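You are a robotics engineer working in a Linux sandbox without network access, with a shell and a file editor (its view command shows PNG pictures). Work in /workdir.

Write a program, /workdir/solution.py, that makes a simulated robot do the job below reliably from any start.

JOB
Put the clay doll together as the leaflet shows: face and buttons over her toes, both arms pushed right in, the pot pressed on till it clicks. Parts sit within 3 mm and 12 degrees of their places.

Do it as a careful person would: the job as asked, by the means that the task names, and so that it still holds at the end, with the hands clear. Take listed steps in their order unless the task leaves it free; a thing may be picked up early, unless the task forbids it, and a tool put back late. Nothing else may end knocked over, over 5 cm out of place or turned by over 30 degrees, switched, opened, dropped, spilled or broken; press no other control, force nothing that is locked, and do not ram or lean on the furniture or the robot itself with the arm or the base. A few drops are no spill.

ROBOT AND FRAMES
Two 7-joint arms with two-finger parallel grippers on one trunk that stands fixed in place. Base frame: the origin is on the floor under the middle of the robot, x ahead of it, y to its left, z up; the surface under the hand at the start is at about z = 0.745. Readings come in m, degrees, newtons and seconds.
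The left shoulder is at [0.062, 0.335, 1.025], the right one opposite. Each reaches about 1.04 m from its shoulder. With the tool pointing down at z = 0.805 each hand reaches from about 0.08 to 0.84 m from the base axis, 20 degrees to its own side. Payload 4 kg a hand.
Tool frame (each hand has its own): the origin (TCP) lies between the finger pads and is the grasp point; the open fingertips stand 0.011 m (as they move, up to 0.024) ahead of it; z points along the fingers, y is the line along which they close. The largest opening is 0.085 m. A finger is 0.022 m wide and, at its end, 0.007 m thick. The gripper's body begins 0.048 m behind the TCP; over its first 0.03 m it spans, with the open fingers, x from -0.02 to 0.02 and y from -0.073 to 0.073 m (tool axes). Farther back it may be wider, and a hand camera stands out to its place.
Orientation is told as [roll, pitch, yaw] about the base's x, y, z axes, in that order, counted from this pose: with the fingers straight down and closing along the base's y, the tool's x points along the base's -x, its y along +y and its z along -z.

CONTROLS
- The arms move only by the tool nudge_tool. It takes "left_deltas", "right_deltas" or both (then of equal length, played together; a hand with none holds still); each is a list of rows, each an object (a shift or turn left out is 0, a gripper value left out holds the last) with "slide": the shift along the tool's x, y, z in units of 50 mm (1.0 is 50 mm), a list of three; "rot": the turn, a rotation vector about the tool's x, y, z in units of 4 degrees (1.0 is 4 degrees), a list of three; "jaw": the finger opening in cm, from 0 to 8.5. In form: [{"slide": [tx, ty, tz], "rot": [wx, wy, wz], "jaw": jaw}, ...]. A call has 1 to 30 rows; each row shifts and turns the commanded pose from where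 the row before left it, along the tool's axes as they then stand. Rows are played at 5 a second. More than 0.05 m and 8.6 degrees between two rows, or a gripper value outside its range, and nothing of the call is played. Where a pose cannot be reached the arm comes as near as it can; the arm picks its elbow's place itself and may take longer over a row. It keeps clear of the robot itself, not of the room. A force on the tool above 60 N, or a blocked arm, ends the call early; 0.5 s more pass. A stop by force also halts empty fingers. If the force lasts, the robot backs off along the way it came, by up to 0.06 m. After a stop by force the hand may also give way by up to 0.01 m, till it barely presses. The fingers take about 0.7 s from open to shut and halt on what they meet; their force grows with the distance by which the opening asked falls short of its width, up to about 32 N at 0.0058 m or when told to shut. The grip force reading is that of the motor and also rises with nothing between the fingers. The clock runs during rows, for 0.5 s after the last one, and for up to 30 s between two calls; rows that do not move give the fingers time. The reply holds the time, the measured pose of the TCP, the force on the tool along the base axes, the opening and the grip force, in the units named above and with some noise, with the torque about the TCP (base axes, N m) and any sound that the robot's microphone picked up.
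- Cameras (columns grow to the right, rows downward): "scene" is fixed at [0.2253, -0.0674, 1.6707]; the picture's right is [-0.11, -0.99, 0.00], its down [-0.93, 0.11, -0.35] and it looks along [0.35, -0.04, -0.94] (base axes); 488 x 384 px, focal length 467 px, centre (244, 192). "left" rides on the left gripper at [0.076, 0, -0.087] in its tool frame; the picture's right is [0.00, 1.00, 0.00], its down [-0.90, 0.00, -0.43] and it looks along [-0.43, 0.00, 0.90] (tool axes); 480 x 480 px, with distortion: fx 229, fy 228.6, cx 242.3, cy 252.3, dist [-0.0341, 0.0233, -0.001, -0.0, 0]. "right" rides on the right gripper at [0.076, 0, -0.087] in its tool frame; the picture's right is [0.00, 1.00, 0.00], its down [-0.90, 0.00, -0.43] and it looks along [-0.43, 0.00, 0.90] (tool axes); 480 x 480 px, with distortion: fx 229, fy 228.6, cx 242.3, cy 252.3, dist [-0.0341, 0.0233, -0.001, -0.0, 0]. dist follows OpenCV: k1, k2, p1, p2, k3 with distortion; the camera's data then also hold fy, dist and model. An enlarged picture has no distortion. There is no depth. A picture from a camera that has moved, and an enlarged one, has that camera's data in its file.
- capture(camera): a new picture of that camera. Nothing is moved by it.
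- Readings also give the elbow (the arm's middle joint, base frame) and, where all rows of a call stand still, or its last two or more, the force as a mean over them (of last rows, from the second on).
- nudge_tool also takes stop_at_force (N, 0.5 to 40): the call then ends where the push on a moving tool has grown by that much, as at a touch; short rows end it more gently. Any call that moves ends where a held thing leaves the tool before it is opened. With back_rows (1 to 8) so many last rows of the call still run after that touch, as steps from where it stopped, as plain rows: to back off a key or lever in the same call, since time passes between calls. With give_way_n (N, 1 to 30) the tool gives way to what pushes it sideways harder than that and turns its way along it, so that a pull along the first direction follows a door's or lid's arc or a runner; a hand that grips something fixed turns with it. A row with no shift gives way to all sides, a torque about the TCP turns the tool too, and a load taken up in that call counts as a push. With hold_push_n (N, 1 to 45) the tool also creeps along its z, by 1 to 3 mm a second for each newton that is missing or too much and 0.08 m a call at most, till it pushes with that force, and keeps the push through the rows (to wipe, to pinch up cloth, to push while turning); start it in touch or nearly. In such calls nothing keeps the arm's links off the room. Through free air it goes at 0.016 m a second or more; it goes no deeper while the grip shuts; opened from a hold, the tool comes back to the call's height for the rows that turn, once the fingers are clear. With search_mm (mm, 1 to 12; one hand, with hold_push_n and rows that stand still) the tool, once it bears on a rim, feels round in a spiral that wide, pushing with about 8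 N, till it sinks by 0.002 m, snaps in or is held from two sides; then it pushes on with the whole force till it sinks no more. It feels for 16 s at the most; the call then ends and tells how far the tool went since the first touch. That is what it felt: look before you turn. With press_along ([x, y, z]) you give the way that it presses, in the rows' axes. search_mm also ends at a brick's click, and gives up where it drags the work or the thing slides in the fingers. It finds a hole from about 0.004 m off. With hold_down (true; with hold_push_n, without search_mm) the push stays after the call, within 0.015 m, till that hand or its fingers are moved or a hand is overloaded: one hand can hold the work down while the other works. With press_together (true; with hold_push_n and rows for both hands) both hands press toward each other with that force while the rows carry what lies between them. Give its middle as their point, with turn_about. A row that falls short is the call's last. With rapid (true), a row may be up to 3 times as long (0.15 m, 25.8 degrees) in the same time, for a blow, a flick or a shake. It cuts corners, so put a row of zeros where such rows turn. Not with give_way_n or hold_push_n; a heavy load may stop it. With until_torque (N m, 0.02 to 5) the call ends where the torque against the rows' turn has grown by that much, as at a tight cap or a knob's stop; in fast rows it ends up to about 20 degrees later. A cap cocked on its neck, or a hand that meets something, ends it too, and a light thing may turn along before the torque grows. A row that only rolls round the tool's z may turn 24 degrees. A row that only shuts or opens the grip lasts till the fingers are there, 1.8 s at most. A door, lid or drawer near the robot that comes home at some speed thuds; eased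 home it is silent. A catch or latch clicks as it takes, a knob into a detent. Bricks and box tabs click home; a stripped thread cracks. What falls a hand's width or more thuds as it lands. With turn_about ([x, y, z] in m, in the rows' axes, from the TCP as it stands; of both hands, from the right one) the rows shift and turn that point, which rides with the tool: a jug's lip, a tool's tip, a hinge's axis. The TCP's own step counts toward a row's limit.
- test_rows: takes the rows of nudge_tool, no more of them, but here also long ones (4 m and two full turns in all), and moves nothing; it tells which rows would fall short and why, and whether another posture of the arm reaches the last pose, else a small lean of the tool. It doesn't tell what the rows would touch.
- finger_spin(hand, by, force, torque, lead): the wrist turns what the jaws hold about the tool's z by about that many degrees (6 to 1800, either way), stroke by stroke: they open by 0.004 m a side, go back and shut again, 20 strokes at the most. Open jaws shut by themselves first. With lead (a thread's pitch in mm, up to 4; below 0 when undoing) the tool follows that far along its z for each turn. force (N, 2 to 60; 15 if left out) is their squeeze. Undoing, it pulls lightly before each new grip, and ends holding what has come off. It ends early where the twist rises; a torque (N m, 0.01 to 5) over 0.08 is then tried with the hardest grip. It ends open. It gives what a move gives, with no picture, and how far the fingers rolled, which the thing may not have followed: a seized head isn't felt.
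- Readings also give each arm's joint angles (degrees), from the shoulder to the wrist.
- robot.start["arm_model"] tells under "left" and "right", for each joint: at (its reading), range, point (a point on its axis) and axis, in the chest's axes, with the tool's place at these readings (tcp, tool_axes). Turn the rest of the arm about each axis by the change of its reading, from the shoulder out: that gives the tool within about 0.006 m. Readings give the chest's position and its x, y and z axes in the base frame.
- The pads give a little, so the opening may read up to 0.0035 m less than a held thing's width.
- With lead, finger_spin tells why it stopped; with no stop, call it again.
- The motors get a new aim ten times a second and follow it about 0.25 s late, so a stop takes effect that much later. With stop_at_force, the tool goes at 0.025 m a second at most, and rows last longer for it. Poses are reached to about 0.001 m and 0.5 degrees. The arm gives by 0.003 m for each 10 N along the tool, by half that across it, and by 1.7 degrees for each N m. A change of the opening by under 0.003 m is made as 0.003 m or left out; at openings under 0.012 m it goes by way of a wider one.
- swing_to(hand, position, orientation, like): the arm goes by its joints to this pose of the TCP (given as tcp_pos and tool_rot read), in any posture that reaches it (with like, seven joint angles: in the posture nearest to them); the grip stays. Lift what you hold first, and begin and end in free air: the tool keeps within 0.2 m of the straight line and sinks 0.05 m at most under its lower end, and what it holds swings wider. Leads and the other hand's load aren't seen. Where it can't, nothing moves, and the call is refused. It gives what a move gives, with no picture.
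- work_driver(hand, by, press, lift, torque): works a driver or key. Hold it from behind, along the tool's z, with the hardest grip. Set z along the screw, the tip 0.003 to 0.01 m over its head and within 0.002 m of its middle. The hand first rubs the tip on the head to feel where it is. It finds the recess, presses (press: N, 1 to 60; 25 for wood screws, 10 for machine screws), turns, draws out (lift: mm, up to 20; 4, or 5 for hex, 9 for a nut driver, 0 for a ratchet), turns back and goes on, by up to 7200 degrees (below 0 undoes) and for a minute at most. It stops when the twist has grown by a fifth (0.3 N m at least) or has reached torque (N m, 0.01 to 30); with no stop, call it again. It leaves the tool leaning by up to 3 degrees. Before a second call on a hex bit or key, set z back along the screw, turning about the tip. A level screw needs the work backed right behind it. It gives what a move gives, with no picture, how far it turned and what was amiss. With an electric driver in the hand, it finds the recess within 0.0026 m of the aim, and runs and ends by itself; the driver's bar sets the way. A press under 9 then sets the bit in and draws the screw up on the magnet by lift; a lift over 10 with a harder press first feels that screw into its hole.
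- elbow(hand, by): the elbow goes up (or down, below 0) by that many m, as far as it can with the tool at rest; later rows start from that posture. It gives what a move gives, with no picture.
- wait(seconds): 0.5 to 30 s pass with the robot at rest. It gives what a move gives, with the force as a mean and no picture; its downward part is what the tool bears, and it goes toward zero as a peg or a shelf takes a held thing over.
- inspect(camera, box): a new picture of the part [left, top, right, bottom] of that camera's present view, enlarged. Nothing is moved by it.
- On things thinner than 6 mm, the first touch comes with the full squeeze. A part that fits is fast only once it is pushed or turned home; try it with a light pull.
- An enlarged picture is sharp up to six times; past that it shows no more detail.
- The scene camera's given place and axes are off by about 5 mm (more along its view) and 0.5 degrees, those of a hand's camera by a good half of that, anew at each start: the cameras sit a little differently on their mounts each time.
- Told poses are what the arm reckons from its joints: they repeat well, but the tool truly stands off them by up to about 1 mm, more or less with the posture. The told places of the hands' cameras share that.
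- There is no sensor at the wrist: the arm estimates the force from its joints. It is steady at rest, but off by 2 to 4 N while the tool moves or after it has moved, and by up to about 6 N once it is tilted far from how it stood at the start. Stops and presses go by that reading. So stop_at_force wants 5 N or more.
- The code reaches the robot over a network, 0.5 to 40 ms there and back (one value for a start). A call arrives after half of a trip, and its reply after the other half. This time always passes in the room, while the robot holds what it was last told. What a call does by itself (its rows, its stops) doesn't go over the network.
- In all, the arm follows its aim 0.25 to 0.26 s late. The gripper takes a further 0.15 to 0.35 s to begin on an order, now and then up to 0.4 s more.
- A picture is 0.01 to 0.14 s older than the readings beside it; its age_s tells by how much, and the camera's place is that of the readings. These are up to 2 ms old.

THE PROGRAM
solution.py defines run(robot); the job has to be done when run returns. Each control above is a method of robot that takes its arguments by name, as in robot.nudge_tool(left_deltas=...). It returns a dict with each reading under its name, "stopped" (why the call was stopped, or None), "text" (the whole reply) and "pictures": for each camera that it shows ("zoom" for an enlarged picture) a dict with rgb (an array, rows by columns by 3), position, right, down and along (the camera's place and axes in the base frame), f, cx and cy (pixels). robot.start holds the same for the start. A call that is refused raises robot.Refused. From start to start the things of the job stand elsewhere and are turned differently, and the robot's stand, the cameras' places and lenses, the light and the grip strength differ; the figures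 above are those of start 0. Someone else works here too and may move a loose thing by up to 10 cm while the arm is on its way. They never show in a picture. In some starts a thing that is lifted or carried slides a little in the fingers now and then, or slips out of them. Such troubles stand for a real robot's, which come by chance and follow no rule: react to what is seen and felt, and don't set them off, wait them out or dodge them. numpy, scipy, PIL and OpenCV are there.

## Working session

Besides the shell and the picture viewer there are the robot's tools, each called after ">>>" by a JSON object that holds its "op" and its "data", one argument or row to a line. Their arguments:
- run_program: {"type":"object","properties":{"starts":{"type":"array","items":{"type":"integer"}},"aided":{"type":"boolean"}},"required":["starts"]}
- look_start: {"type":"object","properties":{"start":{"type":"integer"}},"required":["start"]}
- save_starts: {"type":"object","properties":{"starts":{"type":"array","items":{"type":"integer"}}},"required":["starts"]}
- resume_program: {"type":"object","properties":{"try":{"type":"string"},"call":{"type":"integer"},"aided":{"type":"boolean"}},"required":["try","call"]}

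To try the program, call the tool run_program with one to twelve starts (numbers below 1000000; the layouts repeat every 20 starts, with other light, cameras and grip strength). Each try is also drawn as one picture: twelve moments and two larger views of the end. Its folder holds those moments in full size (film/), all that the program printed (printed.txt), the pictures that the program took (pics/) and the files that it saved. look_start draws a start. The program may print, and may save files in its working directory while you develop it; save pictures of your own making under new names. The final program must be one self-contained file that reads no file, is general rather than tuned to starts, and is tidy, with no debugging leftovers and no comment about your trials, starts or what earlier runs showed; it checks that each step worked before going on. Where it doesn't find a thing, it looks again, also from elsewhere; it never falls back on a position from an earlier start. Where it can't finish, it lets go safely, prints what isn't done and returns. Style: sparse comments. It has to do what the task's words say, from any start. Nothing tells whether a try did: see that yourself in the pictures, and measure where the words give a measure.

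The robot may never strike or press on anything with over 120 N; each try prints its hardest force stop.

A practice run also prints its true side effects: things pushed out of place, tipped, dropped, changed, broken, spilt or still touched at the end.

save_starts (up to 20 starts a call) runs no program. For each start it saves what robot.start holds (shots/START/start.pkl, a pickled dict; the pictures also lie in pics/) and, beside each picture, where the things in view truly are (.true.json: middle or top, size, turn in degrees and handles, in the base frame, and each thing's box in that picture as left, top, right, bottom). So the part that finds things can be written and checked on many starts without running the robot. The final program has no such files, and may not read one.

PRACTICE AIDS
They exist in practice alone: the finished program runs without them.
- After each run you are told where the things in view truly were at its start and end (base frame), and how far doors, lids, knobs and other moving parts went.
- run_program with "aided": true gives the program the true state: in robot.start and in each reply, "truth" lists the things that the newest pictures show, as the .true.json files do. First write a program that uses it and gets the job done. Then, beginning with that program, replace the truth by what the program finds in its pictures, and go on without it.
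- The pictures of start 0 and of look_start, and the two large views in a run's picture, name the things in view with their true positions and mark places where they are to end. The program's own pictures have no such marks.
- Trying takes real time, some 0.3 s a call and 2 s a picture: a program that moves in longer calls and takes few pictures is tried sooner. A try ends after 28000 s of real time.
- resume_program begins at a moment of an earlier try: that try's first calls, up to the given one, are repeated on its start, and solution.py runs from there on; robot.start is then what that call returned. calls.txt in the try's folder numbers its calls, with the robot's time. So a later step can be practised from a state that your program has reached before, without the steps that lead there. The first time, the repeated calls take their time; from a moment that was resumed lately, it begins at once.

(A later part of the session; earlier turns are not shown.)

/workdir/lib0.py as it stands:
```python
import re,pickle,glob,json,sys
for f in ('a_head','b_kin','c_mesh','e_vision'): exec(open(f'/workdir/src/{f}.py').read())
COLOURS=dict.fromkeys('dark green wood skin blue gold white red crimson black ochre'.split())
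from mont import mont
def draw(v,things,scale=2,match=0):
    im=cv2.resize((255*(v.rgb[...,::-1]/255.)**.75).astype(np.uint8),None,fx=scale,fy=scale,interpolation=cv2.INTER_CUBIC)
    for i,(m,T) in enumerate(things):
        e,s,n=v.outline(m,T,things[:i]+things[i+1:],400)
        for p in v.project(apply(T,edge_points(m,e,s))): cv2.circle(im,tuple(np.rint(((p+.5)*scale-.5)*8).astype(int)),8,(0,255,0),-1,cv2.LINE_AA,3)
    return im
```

View /tmp/a.png

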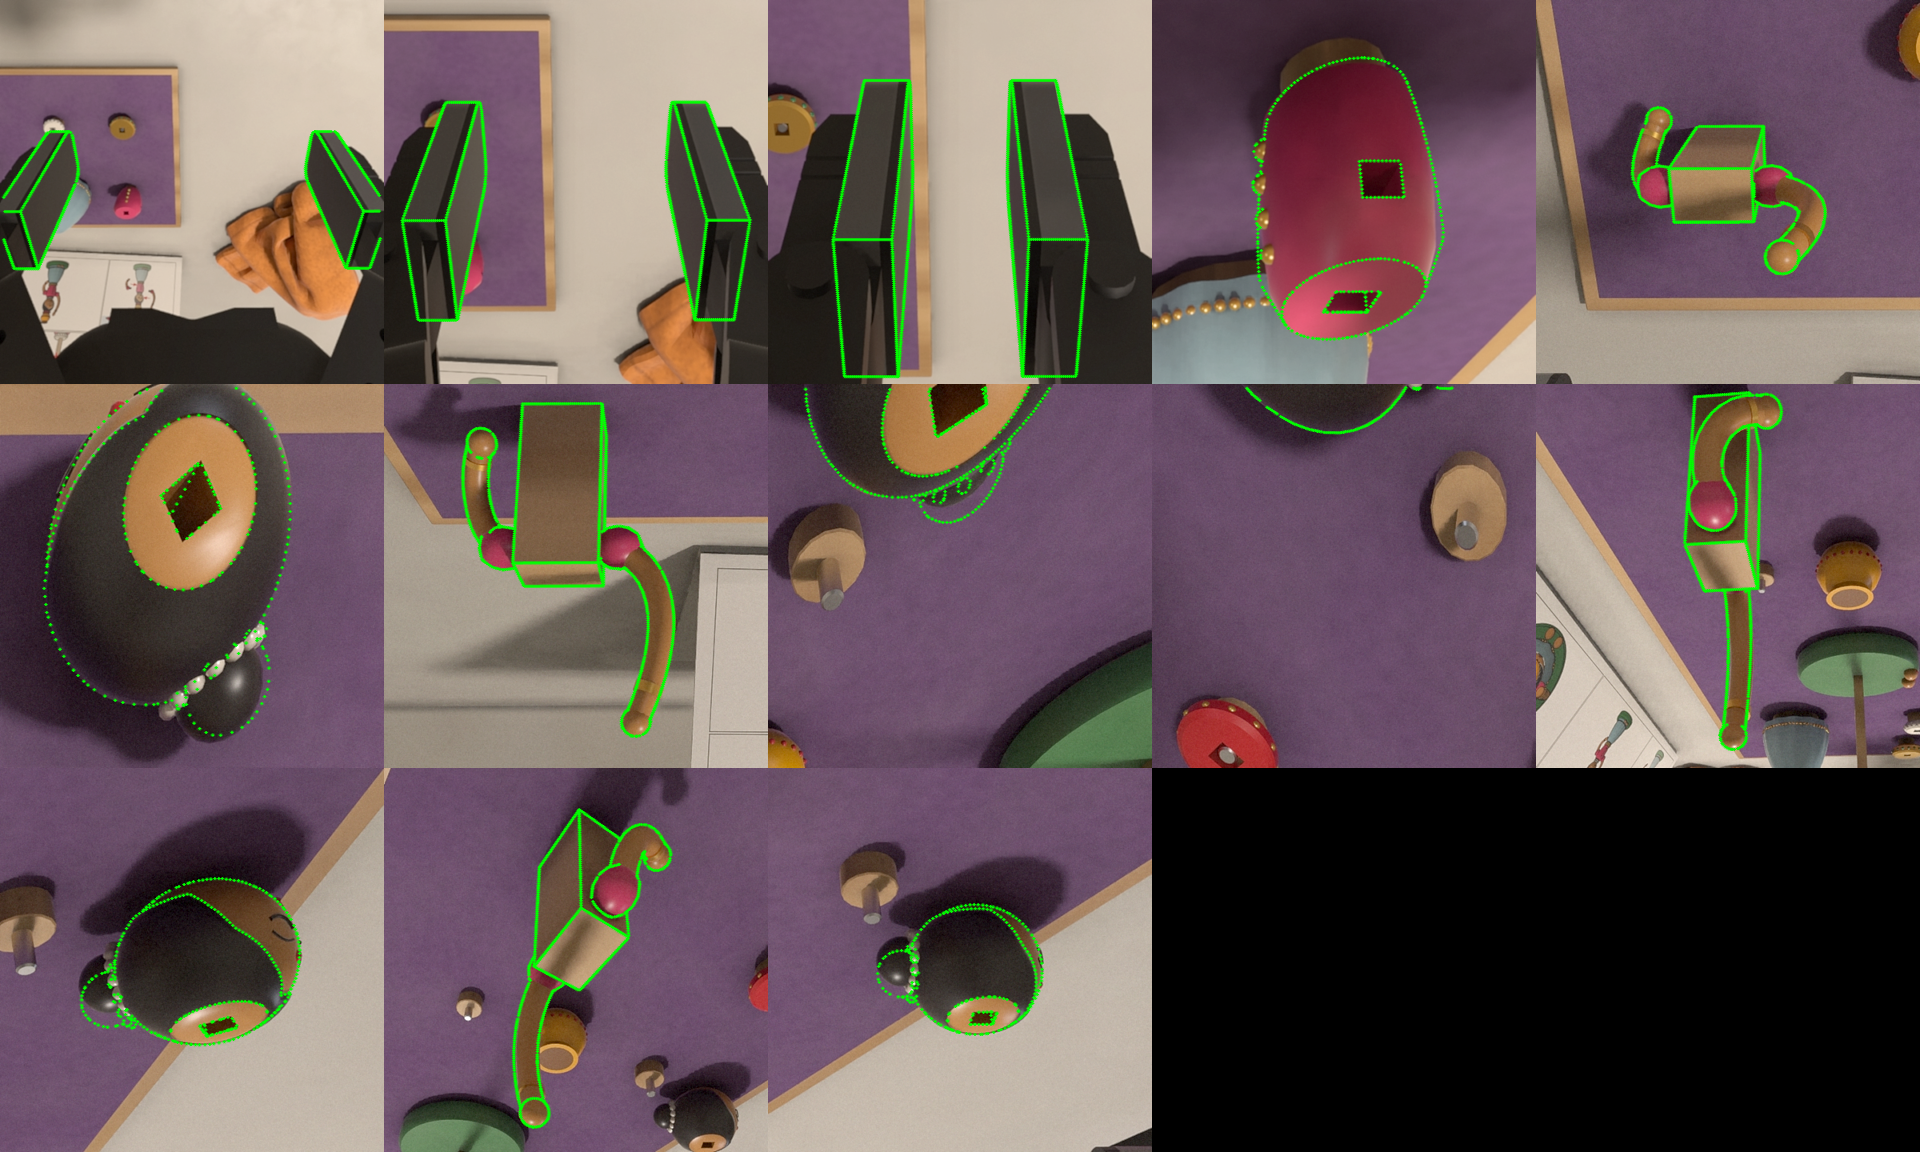

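```bash
cd /workdir && ls -la && for f in src/*.py; do echo "=== $f"; cat $f; done
```

```text
total 96
drwxr-xr-x  7 agent agent  4096 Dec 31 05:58 .
drwxr-xr-x 22 root  root   4096 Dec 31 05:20 ..
-rw-r--r--  1 agent agent  2236 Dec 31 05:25 base.py
-rw-r--r--  1 agent agent  1375 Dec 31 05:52 exp.py
-rw-r--r--  1 agent agent  5158 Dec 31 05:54 exp_base.py
-rwxr-xr-x  1 agent agent   263 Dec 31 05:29 last.sh
-rw-r--r--  1 agent agent   655 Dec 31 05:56 lib0.py
-rw-r--r--  1 agent agent   612 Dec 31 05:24 mont.py
drwxr-xr-x  2 agent agent  4096 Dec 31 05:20 pics
drwxr-xr-x 12 agent agent  4096 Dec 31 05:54 runs
-rw-r--r--  1 agent agent  4734 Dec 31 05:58 shapes_t.py
drwxr-xr-x 22 agent agent  4096 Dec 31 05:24 shots
-rw-r--r--  1 agent agent 11798 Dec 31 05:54 solution.py
drwxr-xr-x  2 agent agent  4096 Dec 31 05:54 src
drwxr-xr-x  3 agent agent  4096 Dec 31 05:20 start0
-rw-r--r--  1 agent agent  6626 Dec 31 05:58 tune.py
-rw-r--r--  1 agent agent  6504 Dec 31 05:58 tune_state.pkl
=== src/a_head.py
"""Assembles the clay doll: skirt, belt, bodice, necklace, head, pad, pot, then both arms."""
import cv2
import numpy as np
from scipy import ndimage
from scipy.interpolate import CubicSpline
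from scipy.optimize import least_squares
from scipy.spatial.transform import Rotation

MM = 1e-3
EX, EY, EZ = np.eye(3)
TOOL_DOWN = np.diag([-1.0, 1.0, -1.0])
HANDS = ("left", "right")


class Trouble(Exception):
    """A step did not work; it may be tried again."""


# ---------------------------------------------------------------- poses

def unit(v):
    v = np.asarray(v, float)
    return v / np.maximum(np.linalg.norm(v, axis=-1, keepdims=True), 1e-12)


def pose(p=(0, 0, 0), R=None):
    T = np.eye(4)
    T[:3, 3] = p
    if R is not None:
        T[:3, :3] = R
    return T


def turn(axis, degrees):
    return Rotation.from_rotvec(unit(axis) * np.radians(degrees)).as_matrix()


def inv(T):
    return pose(-T[:3, :3].T @ T[:3, 3], T[:3, :3].T)


def apply(T, points):
    return np.asarray(points, float) @ T[:3, :3].T + T[:3, 3]


def shifted(T, by):
    return pose(T[:3, 3] + by, T[:3, :3])


def rotvec(R):
    return Rotation.from_matrix(R).as_rotvec()


def twist(x):
    return pose(x[:3], Rotation.from_rotvec(x[3:]).as_matrix())


def gap(A, B):
    """Distance (m) and angle (degrees) between two poses."""
    return np.linalg.norm(A[:3, 3] - B[:3, 3]), np.degrees(np.linalg.norm(rotvec(A[:3, :3].T @ B[:3, :3])))


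def between(A, B, step, degrees):
    """Evenly spaced poses on the straight way from A (left out) to B."""
    d, a = gap(A, B)
    n = int(max(1, np.ceil(d / step), np.ceil(a / degrees)))
    w = rotvec(A[:3, :3].T @ B[:3, :3])
    return [pose(A[:3, 3] + (B[:3, 3] - A[:3, 3]) * k / n, A[:3, :3] @ Rotation.from_rotvec(w * k / n).as_matrix())
            for k in range(1, n + 1)]


def aim(azimuth, tilt, flipped=False):
    """Tool axes for fingers that lean from straight down toward an azimuth; flipped puts the camera on top."""
    R = turn(EZ, azimuth) @ turn(EY, -tilt) @ TOOL_DOWN
    return R @ turn(EZ, 180) if flipped else R

=== src/b_kin.py

# ---------------------------------------------------------------- kinematics

class Chain:
    """One arm's kinematics, for many postures (radians) at a time."""

    def __init__(self, model, chest):
        self.home = np.radians(model["at"])
        self.low, self.high = np.radians(model["range"]).T
        self.points = apply(chest, model["point"])
        self.axes = unit(np.array(model["axis"]) @ chest[:3, :3].T)
        self.tool = chest @ pose(model["tcp"], Rotation.from_matrix(np.array(model["tool_axes"]).T).as_matrix())
        self.skew = np.cross(np.eye(3)[None], self.axes[:, None])
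        self.side = np.sign(self.points[0, 1])

    def forward(self, q):
        """Tool axes, tool place, and each joint's place and axis."""
        d = (np.atleast_2d(q) - self.home)[:, :, None, None]
        steps = np.eye(3) + np.sin(d) * self.skew + (1 - np.cos(d)) * (self.skew @ self.skew)
        R, p = np.tile(np.eye(3), (len(d), 1, 1)), np.zeros((len(d), 3))
        points, axes = [], []
        for j in range(7):
            points.append(R @ self.points[j] + p)
            axes.append(R @ self.axes[j])
            R = R @ steps[:, j]
            p = points[-1] - R @ self.points[j]
        return R @ self.tool[:3, :3], R @ self.tool[:3, 3] + p, np.stack(points, 1), np.stack(axes, 1)

    def solve(self, T, seeds, rounds=30):
        """Postures near the seeds that reach T, and which of them truly do."""
        q = np.array(np.atleast_2d(seeds), float)
        for _ in range(rounds):
            R, p, points, axes = self.forward(q)
            miss = np.hstack([T[:3, 3] - p, 0.3 * rotvec(T[:3, :3] @ R.transpose(0, 2, 1))])
            reached = np.linalg.norm(miss, axis=1) < 3e-4
            if reached.all():
                break
            Jt = np.concatenate([np.cross(axes, p[:, None] - points), 0.3 * axes], 2)
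            dq = (Jt @ np.linalg.solve(Jt.transpose(0, 2, 1) @ Jt + 2e-4 * np.eye(6), miss[..., None]))[..., 0]
            dq *= np.minimum(1, 0.5 / (np.abs(dq).max(1, keepdims=True) + 1e-9))
            q = np.clip(q + dq, self.low, self.high)
        return q, reached

    def margin(self, q):
        return np.degrees(np.minimum(q - self.low, self.high - q))

    def strain(self, q):
        """Low for postures with the elbow up and all joints far from their ends."""
        elbow = self.forward(q)[2][:, 3]
        return ((np.maximum(0, 40 - self.margin(np.atleast_2d(q))) ** 2).sum(1) / 400
                + 40 * np.maximum(0, self.points[1, 2] + 0.3 - elbow[:, 2]) ** 2
                + 60 * np.maximum(0, 0.3 - self.side * elbow[:, 1]) ** 2)

    def postures(self, T, near):
        """Postures that reach T, the best first."""
        rng = np.random.default_rng(0)
        seeds = self.home + rng.uniform(-1, 1, (40, 7)) * np.radians([70, 30, 80, 25, 150, 60, 0])
        seeds[:, 6] = rng.uniform(-2.6, 2.6, len(seeds))
        seeds[::4, 5] *= -1
        seeds[0] = near
        q, reached = self.solve(T, np.clip(seeds, self.low, self.high))
        q = q[reached & (self.margin(q).min(1) > 6) & (q[:, 1] * self.home[1] > 0)]
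        return q[np.argsort(self.strain(q) + 0.08 * np.abs(q - near).sum(1))] if len(q) else q

=== src/c_mesh.py

# ---------------------------------------------------------------- shapes

class Mesh:
    """Coloured quads, built from grids of points in mm."""

    def __init__(self, *pieces):
        vertices, quads, colours, count = [], [], [], 0
        for grid, colour in pieces:
            index = count + np.arange(grid[..., 0].size).reshape(grid.shape[:2])
            nxt = np.roll(index, -1, 1)
            quads.append(np.stack([index[:-1], nxt[:-1], nxt[1:], index[1:]], -1).reshape(-1, 4))
            rows = [colour] * (len(grid) - 1) if isinstance(colour, str) else colour
            colours.append(np.repeat([list(COLOURS).index(c) for c in rows], grid.shape[1]))
            vertices.append(grid.reshape(-1, 3) * MM)
            count += index.size
        self.vertices, self.quads, self.colours = np.vstack(vertices), np.vstack(quads), np.concatenate(colours)
        corners = self.vertices[self.quads]
        cross = np.cross(corners[:, 2] - corners[:, 0], corners[:, 3] - corners[:, 1])
        self.areas, self.normals, self.middles = np.linalg.norm(cross, axis=1) / 2, unit(cross), corners.mean(1)
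        self.centre = (self.vertices.min(0) + self.vertices.max(0)) / 2
        self.radius = np.linalg.norm(self.vertices - self.centre, axis=1).max()

        sides = np.stack([self.quads, np.roll(self.quads, -1, 1)], -1).reshape(-1, 2)
        keys = sides.min(1) * count + sides.max(1)
        first = np.unique(keys, return_index=True)[1]
        last = len(keys) - 1 - np.unique(keys[::-1], return_index=True)[1]
        self.edges, self.flanks = sides[first], np.stack([first, last], 1) // 4
        a, b = self.flanks.T
        self.sharp = (a == b) | ((self.normals[a] * self.normals[b]).sum(1) < 0.6) | (self.colours[a] != self.colours[b])

    def scatter(self, count):
        """Points spread over the surface, and the quads they lie on."""
        rng = np.random.default_rng(0)
        faces = np.searchsorted(np.cumsum(self.areas), (np.arange(count) + 0.5) / count * self.areas.sum())
        u, v = rng.random((2, count, 1))
        c = self.vertices[self.quads[faces]]
        return (c[:, 0] * (1 - u) + c[:, 1] * u) * (1 - v) + (c[:, 3] * (1 - u) + c[:, 2] * u) * v, faces

    def hides(self, eye, points, slack=0.5 * MM):
        """Which of the points this mesh hides from the eye."""
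        hidden = np.zeros(len(points), bool)
        rays = points - eye
        near = np.linalg.norm(np.cross(unit(rays), self.centre - eye), axis=1) < self.radius
        quads = self.quads[((eye - self.middles) * self.normals).sum(1) > 0]
        corners = self.vertices[np.vstack([quads[:, :3], quads[:, [0, 2, 3]]])] - eye
        corners = corners[np.abs(np.linalg.det(corners)) > 1e-13]
        if near.any() and len(corners):
            a, b, c = (rays[near] @ m for m in np.linalg.inv(corners).transpose(2, 1, 0))
            limit = 1 + slack / np.linalg.norm(rays[near], axis=1, keepdims=True)
            hidden[near] = ((a > 0) & (b > 0) & (c > 0) & (a + b + c > limit)).any(1)
        return hidden


def lathe(profile, n=40):
    """Rings of (radius, height) about z; a radius below 0 is the half width of a square ring."""
    a = np.arange(n) * 2 * np.pi / n + np.pi / 4
    ring = np.stack([np.cos(a), np.sin(a), 0 * a], 1)
    square = ring / np.abs(ring).max(1, keepdims=True)
    return np.array([(ring * r if r >= 0 else square * -r) + z * EZ for r, z in profile])


def ball(centre, radii, n=10):
    a = np.linspace(0, np.pi, n // 2 + 1)
    return lathe(zip(np.sin(a), -np.cos(a)), n) * radii + centre


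def block(low, high):
    low, high = np.array(low, float), np.array(high, float)
    return lathe([(0, -1), (-1, -1), (-1, 1), (0, 1)], 4) * (high - low) / 2 + (high + low) / 2


def beads(count, ring, height, radius, colour):
    return [(ball(turn(EZ, 360 * k / count) @ [0, ring, height], radius, 8), colour) for k in range(count)]


def smooth(knots, count):
    return CubicSpline(np.linspace(0, 1, len(knots)), np.array(knots, float))(np.linspace(0, 1, count))


def tube(line, radii, n=16):
    ahead = unit(np.gradient(line, axis=0))
    u = unit(EX - ahead * ahead[:, :1])
    a = np.arange(n)[:, None] * 2 * np.pi / n
    return line[:, None] + np.array(radii)[:, None, None] * (u[:, None] * np.cos(a) + np.cross(ahead, u)[:, None] * np.sin(a))

=== src/e_vision.py

# ---------------------------------------------------------------- vision

def camera_pose(picture):
    axes = np.stack([picture["right"], picture["down"], picture["along"]], 1)
    return pose(picture["position"], Rotation.from_matrix(axes).as_matrix())


def lookup(image, xy):
    """Interpolated values of an image at points (..., 2); 0 outside of it."""
    flat = np.asarray(xy, np.float32).reshape(-1, 2)
    padded = np.resize(flat, (-(-len(flat) // 1024), 1024, 2))
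    values = cv2.remap(image, padded, None, cv2.INTER_LINEAR).reshape(padded.size // 2, -1)[:len(flat)]
    return values.reshape(xy.shape[:-1] + image.shape[2:])


class View:
    """An undistorted picture with its camera's pose."""

    def __init__(self, picture, T=None, hand=None):
        self.hand = hand
        self.T = camera_pose(picture) if T is None else T
        self.f, self.c = picture["f"], np.array([picture["cx"], picture["cy"]]) - 0.5
        self.rgb = np.ascontiguousarray(picture["rgb"], np.uint8)
        if picture.get("dist") is not None:
            K = np.array([[self.f, 0, self.c[0]], [0, self.f, self.c[1]], [0, 0, 1]])
            lens = K * [1, picture["fy"] / self.f, 1]
            self.rgb = cv2.undistort(self.rgb, lens, np.array(picture["dist"], float), None, K)
        self.size = np.array(self.rgb.shape[1::-1])
        self.screens = []
        tone = np.sqrt(cv2.GaussianBlur(self.rgb.astype(np.float32), (0, 0), 1.0) + 6)
        gx, gy = cv2.Scharr(tone, -1, 1, 0) / 32, cv2.Scharr(tone, -1, 0, 1) / 32
        self.grain = np.dstack([(gx * gx - gy * gy).sum(2), 2 * (gx * gy).sum(2)])

    def project(self, points):
        p = (points - self.T[:3, 3]) @ self.T[:3, :3]
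        return self.f * p[..., :2] / np.maximum(p[..., 2:], 1e-3) + self.c

    def rays(self, pixels):
        d = (np.asarray(pixels, float) - self.c) / self.f
        return unit(np.concatenate([d, np.ones_like(d[..., :1])], -1) @ self.T[:3, :3].T)

    def on_level(self, pixels, z):
        d = self.rays(pixels)
        return self.T[:3, 3] + d * (z - self.T[2, 3]) / np.minimum(d[..., 2:], -1e-3)

    def inside(self, pixels, border=4):
        return ((pixels > border) & (pixels < self.size - 1 - border)).all(-1)

    def hidden(self, points, things=()):
        hidden = np.zeros(len(points), bool)
        for mesh, T in [*things, *self.screens]:
            back = inv(T)
            hidden[~hidden] = mesh.hides(apply(back, self.T[:3, 3]), apply(back, points[~hidden]))
        return hidden

    def edginess(self, pixels, normals):
        """How steeply the picture changes along the normals, and not across them."""
        g = lookup(self.grain, pixels)
        nx, ny = normals[..., 0], normals[..., 1]
        along = g[..., 0] * (nx * nx - ny * ny) + g[..., 1] * 2 * nx * ny
        return np.sqrt(np.maximum(0, 3 * along - 2 * np.hypot(g[..., 0], g[..., 1])))

    def outline(self, mesh, T, others=(), count=320):
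        """Visible points on a mesh's outlines and creases: their edges, places on those, and picture normals."""
        eye = apply(inv(T), self.T[:3, 3])
        facing = (((eye - mesh.middles) * mesh.normals).sum(1) > 0)[mesh.flanks]
        edges = np.flatnonzero((facing[:, 0] != facing[:, 1]) | (mesh.sharp & facing[:, 0]))
        ends = self.project(apply(T, mesh.vertices))[mesh.edges[edges]]
        lengths = np.minimum(np.linalg.norm(ends[:, 1] - ends[:, 0], axis=1), 3000)
        marks = np.arange(1, lengths.sum(), 2.5)
        k = np.searchsorted(np.cumsum(lengths), marks).clip(0, len(lengths) - 1)
        share = (1 - (np.cumsum(lengths)[k] - marks) / lengths[k])[:, None]
        keep = np.flatnonzero(self.inside(self.project(apply(T, edge_points(mesh, edges[k], share)))))
        keep = keep[::max(1, len(keep) // count)]
        k, share = k[keep], share[keep]
        normals = unit(ends[k, 1] - ends[k, 0])[:, ::-1] * [-1, 1] * np.where(facing[edges[k], :1], 1, -1)
        points = apply(T, edge_points(mesh, edges[k], share)) + 0.08 * MM * normals @ self.T[:3, :2].T
        seen = ~self.hidden(points, [(mesh, T), *others])
        return edges[k][seen], share[seen], normals[seen]

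    def match(self, pixels, normals, reach):
        """Where an outline lies in the picture: first shifted as a whole, then point by point."""
        if reach > 3:
            steps = np.linspace(-reach, reach, 2 * int(min(reach / 1.4, 22)) + 1)
            shifts = np.stack(np.meshgrid(steps, steps), -1).reshape(-1, 1, 2)
            e = self.edginess(pixels[::2] + shifts, normals[::2])
            score = (e / (e + 0.15)).mean(1) * (1 - 0.15 * (shifts[:, 0] ** 2).sum(1) / reach ** 2)
            pixels = pixels + shifts[score.argmax()]
        width = np.clip(reach / 2, 1.2, 4)
        offsets = np.arange(-20, 21) * 0.4
        line = pixels[:, None] + offsets[:, None] * normals[:, None]
        along = normals[:, None, ::-1] * [-1, 1]
        e = sum(self.edginess(line + t * along, normals[:, None]) for t in (-1.5, 0, 1.5)) / 3
        before, middle, after = e[:, :-2], e[:, 1:-1], e[:, 2:]
        strength = ((middle >= before) & (middle > after)) * middle ** 2 / (middle ** 2 + 0.1 ** 2)
        best = np.arange(len(e)), (strength * np.exp(-0.5 * (offsets[1:-1] / width) ** 2)).argmax(1)
        fine = 0.2 * (before[best] - after[best]) / np.minimum(before[best] + after[best] - 2 * middle[best], -1e-9)
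        offset = offsets[1:-1][best[1]] + fine.clip(-0.2, 0.2)
        return pixels + offset[:, None] * normals, strength[best] * (np.abs(offset) < 2.5 * width)


def edge_points(mesh, edges, share):
    ends = mesh.vertices[mesh.edges[edges]]
    return ends[:, 0] * (1 - share) + ends[:, 1] * share
```

```bash
cd /workdir && cat shapes_t.py && cat tune.py
```

```text
# numbers written as F(value) are tuned offline by tune.py

def make_plinth():
    disc = lathe([(0, 0), (F(39), 0), (40, 1.5), (40, F(12)), (F(38), 14), (0, 14)], 48)
    half, tip = F(3.0), F(2.0)
    rod = lathe([(-half, 14), (-half, F(152.2)), (-F(2.2), 153), (tip, 153), (tip, F(159)), (F(1.3), 160), (0, 160)], 16)
    toe, size = np.array([F(-32), F(7.5), F(15)]), [F(5.5), F(5), F(4)]
    return Mesh((disc, "green"), (rod, "wood"), *[(ball(toe * [1, s, 1], size, 16), "skin") for s in (-1, 1)])


def make_skirt():
    wall = smooth([(F(27.5), 0), (F(27.3), 10), (F(25.8), 20), (F(23.3), 30), (F(19.3), 40), (F(13.6), 50)], 13)
    grid = lathe([(-HOLE, 50), (-HOLE, 0), *wall, (-HOLE, 50)], 72)
    pleats = np.cos(12 * np.arctan2(grid[2, :, 1], grid[2, :, 0])) * smooth([F(0.6), F(0.3), F(0)], 13)[:, None]
    grid[2:-1, :, :2] *= 1 + (pleats / wall[:, :1])[..., None]
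    return Mesh((grid, ["dark"] + ["blue"] * 14))


def make_ring(radius, bevel, height, colour, *trim):
    wall = [(radius - bevel, 0), (radius, bevel), (radius, height - bevel), (radius - bevel, height)]
    return Mesh((lathe([(-HOLE, height), (-HOLE, 0), *wall, (-HOLE, height)]), ["dark"] + [colour] * 5), *trim)


def make_belt():
    return make_ring(F(14.5), F(1.4), 8, "gold", *beads(16, F(14.3), 4, F(1.3), "green"))


def make_necklace():
    return make_ring(F(11), F(1.4), 7, "white", *beads(16, F(9.9), 3.5, F(2.0), "white"))


def make_pad():
    return make_ring(F(12.5), F(1.4), 7, "red", *beads(12, F(12.1), 3.5, F(1.0), "gold"))


def make_bodice():
    wall = [*smooth([(F(13.5), 0), (F(15.7), 9), (F(16.7), 18), (F(17), F(26))], 8), (F(13), 32)]
    grid = lathe([(-HOLE, 32), (-HOLE, 0), *wall, (-HOLE, 32)])
    grid[2:-1, :, 0] *= F(0.76)
    out, height, half = F(16.6), F(22), F(2.8)
    sockets = [(lathe([(-half, out), (0, out + 1)], 4) @ turn(EX, a).T + height * EZ, "dark") for a in (-90, 90)]
    size = F(1.6)
    buttons = [(ball((-x, 0, 6 + 6 * k), size), "gold") for k, x in enumerate((F(11.3), F(12.2), F(12.6), F(12.8)))]
    return Mesh((grid, ["dark"] + ["crimson"] * 10), *sockets, *buttons)


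def make_head():
    radius, tall = F(18.8), F(19.6)
    flat = np.arccos(17 / tall)
    a = np.linspace(np.pi - flat, flat, 15)
    skull = lathe([(-HOLE, 34), (-HOLE, 0), *zip(radius * np.sin(a), 17 + tall * np.cos(a)), (-HOLE, 34)])
    ring = lathe([(1, 0)], 48)[0]
    hairline = np.interp(np.degrees(np.arccos(-ring[:, 0])), [0, 30, 60, 82.5, 105, 180], [F(43), F(59), F(81), F(115), F(123), F(132)])
    a = np.radians(np.linspace(hairline, F(31), 12))[..., None]
    hair = F(19.7) * np.sin(a) * ring + (F(17) + F(19.7) * np.cos(a)) * EZ
    pearls, spread, size = np.array([F(18.8), 0, F(19.3)]), F(7.6), F(1.5)
    return Mesh((skull, ["dark"] + ["skin"] * 16), (hair, "black"), (ball(pearls + F(3) * EX, F(7), 20), "black"),
                *[(ball(pearls + turn(EX, 30 * k) @ EY * spread, size, 8), "white") for k in range(12)])


def make_pot():
    belly = smooth([(F(8), 0), (F(12.8), 5), (F(14.7), 11), (F(13), 17), (F(8.5), F(21))], 11)
    profile = [(0, 8), (2.2, 8), (2.2, 0), *belly, (F(10.5), 25), (F(8.3), 25), (0, 25)]
    return Mesh((lathe(profile), ["dark"] * 2 + ["ochre"] * 13 + ["skin"]))


def make_arm(side, knots, shoulder, wrist, hand):
    line = smooth(knots, 14)
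    along = turn(EX, -90 * side).T
    sleeve = lathe([(0, 0), (G(4.5), 0), (G(6.3), 2.5), (G(7), 6), (G(6.5), 9), (G(4.6), 12), (0, G(13.8))], 24) @ along
    half, long = G(2.5), G(10)
    peg = lathe([(0, -long), (0.6 - half, -long), (-half, 1 - long), (-half, 0)], 4) @ along
    return Mesh((sleeve, "crimson"), (peg, "wood"), (tube(line, np.linspace(shoulder, wrist, 14)), "skin"),
                (ball(line[-1], hand, 16), "skin"))


def make_raised():
    return make_arm(1, [(0, 7, F(0)), (0, F(17.3), 16), (0, F(17.3), 36), (0, F(9.3), F(57))], F(4.5), F(3.6), F(4.4))


def make_lowered():
    return make_arm(-1, [(F(0), -7, F(0)), (F(0), F(-13), -10), (F(-4.7), F(-15), -21), (F(-15.8), F(-11), F(-28))], F(4.5), F(3.6), F(4.4))


def make_stand():
    x, y = F(9), F(13)
    return Mesh((block((-x, -y, 0), (x, y, F(57))), "wood"))


def make_finger():
    """Origin: the middle of the pad's tip edge; y points out of the grip."""
    half, corner, long = F(11), F(4.6), F(37.2)
    a = np.radians(np.linspace(0, 90, 5))
    arc = np.stack([half - corner + corner * np.cos(a), 0 * a, corner * (np.sin(a) - 1) + F(0.0)], 1)
    outline = np.vstack([[half, 0, -long], arc])
    outline = np.vstack([outline * [-1, 1, 1], outline[::-1]]) + F(0.0) * EY
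    middle = 0 * outline + outline.mean(0)
    thick = F(7) * EY
    return Mesh((np.array([middle, outline, outline + thick, middle + thick]), "black"))
exec(open('lib0.py').read())
src=open('shapes_t.py').read()
X={};PR={}
def par(k,v,s):
    v=np.atleast_1d(np.array(v,float));X.setdefault(k,v.copy());PR[k]=(v,np.ones(len(v))*s)
try: X=pickle.load(open('tune_state.pkl','rb'))
except FileNotFoundError: pass
import os
for k in os.environ.get('RESET','').split(): X.pop(('shape',k),0)
code='';names=[]
gv=[]
def gsub(mm): gv.append(float(mm.group(1)));return f"X['hole'][{len(gv)}]"
src=re.sub(r'G\((-?[\d.]+)\)',gsub,src)
if len(X.get('hole',[]))!=len(gv)+1: X.pop('hole',0)
for chunk in re.split(r'(?=^def )',src,flags=re.M):
    m=re.match(r'def make_(\w+)\(\)',chunk)
    if m:
        vals=[]
        def sub(mm): vals.append(float(mm.group(1)));return f"X['shape','{m.group(1)}'][{len(vals)-1}]"
        chunk=re.sub(r'F\((-?[\d.]+)\)',sub,chunk);names.append(m.group(1))
        if len(X.get(('shape',m.group(1)),vals))!=len(vals): X.pop(('shape',m.group(1)))
        par(('shape',m.group(1)),vals,[8 if m.group(1)=='head' and abs(v)>35 else 2 for v in vals])
    code+=chunk
par('hole',[3.3]+gv,1);PEG=11
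exec(code.replace('HOLE',"X['hole'][0]"))
mk=lambda n:globals()['make_'+n]()
S6=lambda t,r:[t*MM]*3+[np.radians(r)]*3
def tip(w): return .0107+np.sqrt(.0575**2-(w/2-.0056)**2)-.044
views=[]
def addrun(run,truth):
    tr={t['name']:t for t in truth};o=tr['doll plinth']['centre']
    par((run,'board'),[o[0],o[1],.755,0,0,0],[.0004,.0004,.0001,1e-5,1e-5,.002])
    for n in('head','pot'):
        t=tr['doll '+n];R=turn(EZ,t['yaw']+90);c=np.array(t['centre'])-R@([.005,0,.017] if n=='head' else [0,0,.012]);c[2]=.755
        if t['tilt']==0: par((run,n),[*c,*rotvec(R)],[.001,.001,.00005,1e-4,1e-4,.006])
for d in ['009_start11','010_start15','010_start16']:
    for f in sorted(glob.glob(f'runs/{d}/v*.pkl')):
        r=pickle.load(open(f,'rb'))
        if r['tag']=='wide': continue
        v=View(r['pic'],hand=r['hand']);v.run=d;v.tag=r['tag'];v.tool=r['T'][r['hand']];v.w=r['w'][r['hand']];views.append(v)
    s=d.split('start')[1];addrun(d,sum((json.load(open(f'shots/{s}/pics/000_{c}.true.json'))['things'] for c in('scene','left','right')),[]))
for n,tag in {5:'skirt',6:'bodice',7:'necklace',8:'belt',14:'skirt',15:'bodice',16:'necklace',17:'belt',23:'plinth',28:'plinth',29:'plinth',35:'arms',36:'pad',37:'head',38:'pot',44:'arms',45:'arms',46:'arms',47:'head',48:'pot',51:'pad',52:'head'}.items():
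    p=json.load(open(f'runs/003_start2/pics/{n:03d}_zoom.json'));p['rgb']=cv2.imread(f'runs/003_start2/pics/{n:03d}_zoom.png')[...,::-1]
    v=View(p,hand='left' if n<30 else 'right');v.run='003';v.tag=tag;views.append(v)
addrun('003',json.load(open(f'shots/2/pics/000_scene.true.json'))['things'])
st=0;prev=None
for v in views:
    v.T0=v.T.copy()
    if prev is None or gap(prev,v.T0)[0]>.003: st+=1
    prev=v.T0;v.st=('st',st);par(v.st,np.zeros(6),S6(.5,.06));par((v.run,v.hand),np.zeros(6),S6(2.5,.3))
par('raisedT',[.05,-.187,.0477,-.035,0,0],[2e-5,1e-4,3e-4,1e-3,.02,1e-3]);par('loweredT',[.05,-.213,.0477,.03,0,0],[2e-5,1e-4,3e-4,1e-3,1e-3,1e-3])
SPOT=dict(skirt=(50,125,8),bodice=(50,205,8),necklace=(-55,125,8),belt=(-55,205,8),pad=(-55,-205,8),plinth=(0,0,0),stand=(50,-200,0))
def objs(v):
    if v.tag=='fingers': return [('finger',0),('finger',180)]
    if v.tag=='arms': return [('raised',0),('lowered',0),('stand',0)]
    if v.tag in('head','pot') and (v.run,v.tag) not in PR: return []
    return [(v.tag,0)]
def opose(v,n,a):
    if n=='finger': return v.tool@pose(R=turn(EZ,a))@pose([0,v.w/2,tip(v.w)]),[]
    if n in('head','pot'): return twist(X[v.run,n]),[(v.run,n)]
    B=twist(X[v.run,'board'])
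    if n in SPOT: return B@pose(np.array(SPOT[n])*MM),[(v.run,'board')]
    return B@twist(X[n+'T']),[(v.run,'board'),n+'T']
def cam(v):
    v.T=v.T0@twist(X[v.run,v.hand])
    if v.tag=='fingers': return [(v.run,v.hand)]
    v.T=v.T@twist(X[v.st]);return [(v.run,v.hand),v.st]
def step(reach,shape=True,only=None):
    M={n:mk(n) for n in names};D={}
    for n in names:
        for k in (('shape',n),'hole'):
            for i in range(len(X[k])):
                X[k][i]+=.01;D[n,k,i]=mk(n).vertices;X[k][i]-=.01
    off={};N=0
    for k in PR: off[k]=N;N+=len(X[k])
    blocks=[];stat={}
    for v in views:
        ck=cam(v);th=[(M[n],opose(v,n,a)[0]) for n,a in objs(v)]
        for i,(n,a) in enumerate(objs(v)):
            if only and n not in only: continue
            T,ok=opose(v,n,a);oth=th[:i]+th[i+1:]+[(M[q],opose(v,q,0)[0]) for q in('skirt','bodice') if q!=n and n!='finger']
            e,s,nr=v.outline(M[n],T,oth)
            if len(e)<20: continue
            P=edge_points(M[n],e,s);px=v.project(apply(T,P));scale=v.f/np.linalg.norm(apply(T,P.mean(0))-v.T[:3,3])
            tg,w=v.match(px,nr,reach*MM*scale)
            f=lambda P:((v.project(apply(opose(v,n,a)[0],P))-tg)*nr).sum(1)
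            r=f(P);J=[];idx=[]
            for k in ck+ok:
                for j in range(6): X[k][j]+=1e-6;cam(v);J.append((f(P)-r)/1e-6);X[k][j]-=1e-6;idx.append(off[k]+j)
            cam(v)
            if shape:
              for k in (('shape',n),'hole'):
                for j in range(len(X[k])):
                    en=D[n,k,j][M[n].edges[e]];J.append((f(en[:,0]*(1-s)+en[:,1]*s)-r)/.01);idx.append(off[k]+j)
            blocks.append((r,np.array(J).T,np.array(idx),w,n))
    d=np.zeros(N)
    for it in range(8):
        H=np.zeros((N,N));g=np.zeros(N);stat={}
        for r,J,idx,w,n in blocks:
            rr=r+J@d[idx];ww=w/(1+(rr/max(.7,10*reach*.5**it))**2)*.2
            H[np.ix_(idx,idx)]+=J.T@(J*ww[:,None]);g[idx]+=J.T@(r*ww);stat.setdefault(n,[]).append(np.mean((np.abs(rr)<1)&(w>.4)))
        for k,(m,s) in PR.items():
            i=off[k]+np.arange(len(m));H[i,i]+=1/s**2
            if shape or k[0]!='shape': g[i]+=(X[k]-m)/s**2
        d=-np.linalg.solve(H,g)
    for k in PR: X[k]+=d[off[k]:off[k]+len(X[k])]
    print(reach,{n:f'{np.mean(s):.2f}/{min(s):.2f}' for n,s in stat.items()},flush=True)
def show(tags,runs=None,scale=1,cols=4,out='/tmp/a.png',sel=None):
    M={n:mk(n) for n in names};ims=[]
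    for v in views:
        if v.tag in tags and objs(v) and(not runs or v.run[:3]+v.run[-2:] in runs): cam(v);ims.append(draw(v,[(M[n],opose(v,n,a)[0]) for n,a in objs(v)],scale))
    mont([ims[i] for i in sel] if sel else ims,out,cols)
def save():
    pickle.dump(X,open('tune_state.pkl','wb'))
def report(*ns):
    np.set_printoptions(precision=2,suppress=True,linewidth=200)
    for k in PR:
        if k[0]=='shape' and(not ns or k[1] in ns) or k=='hole': print(k,X[k])
        elif not ns and (k[1] in HANDS or k in('raisedT','loweredT')): print(k,X[k]*([1000]*3+[57.3]*3))
exec(sys.argv[1])
```

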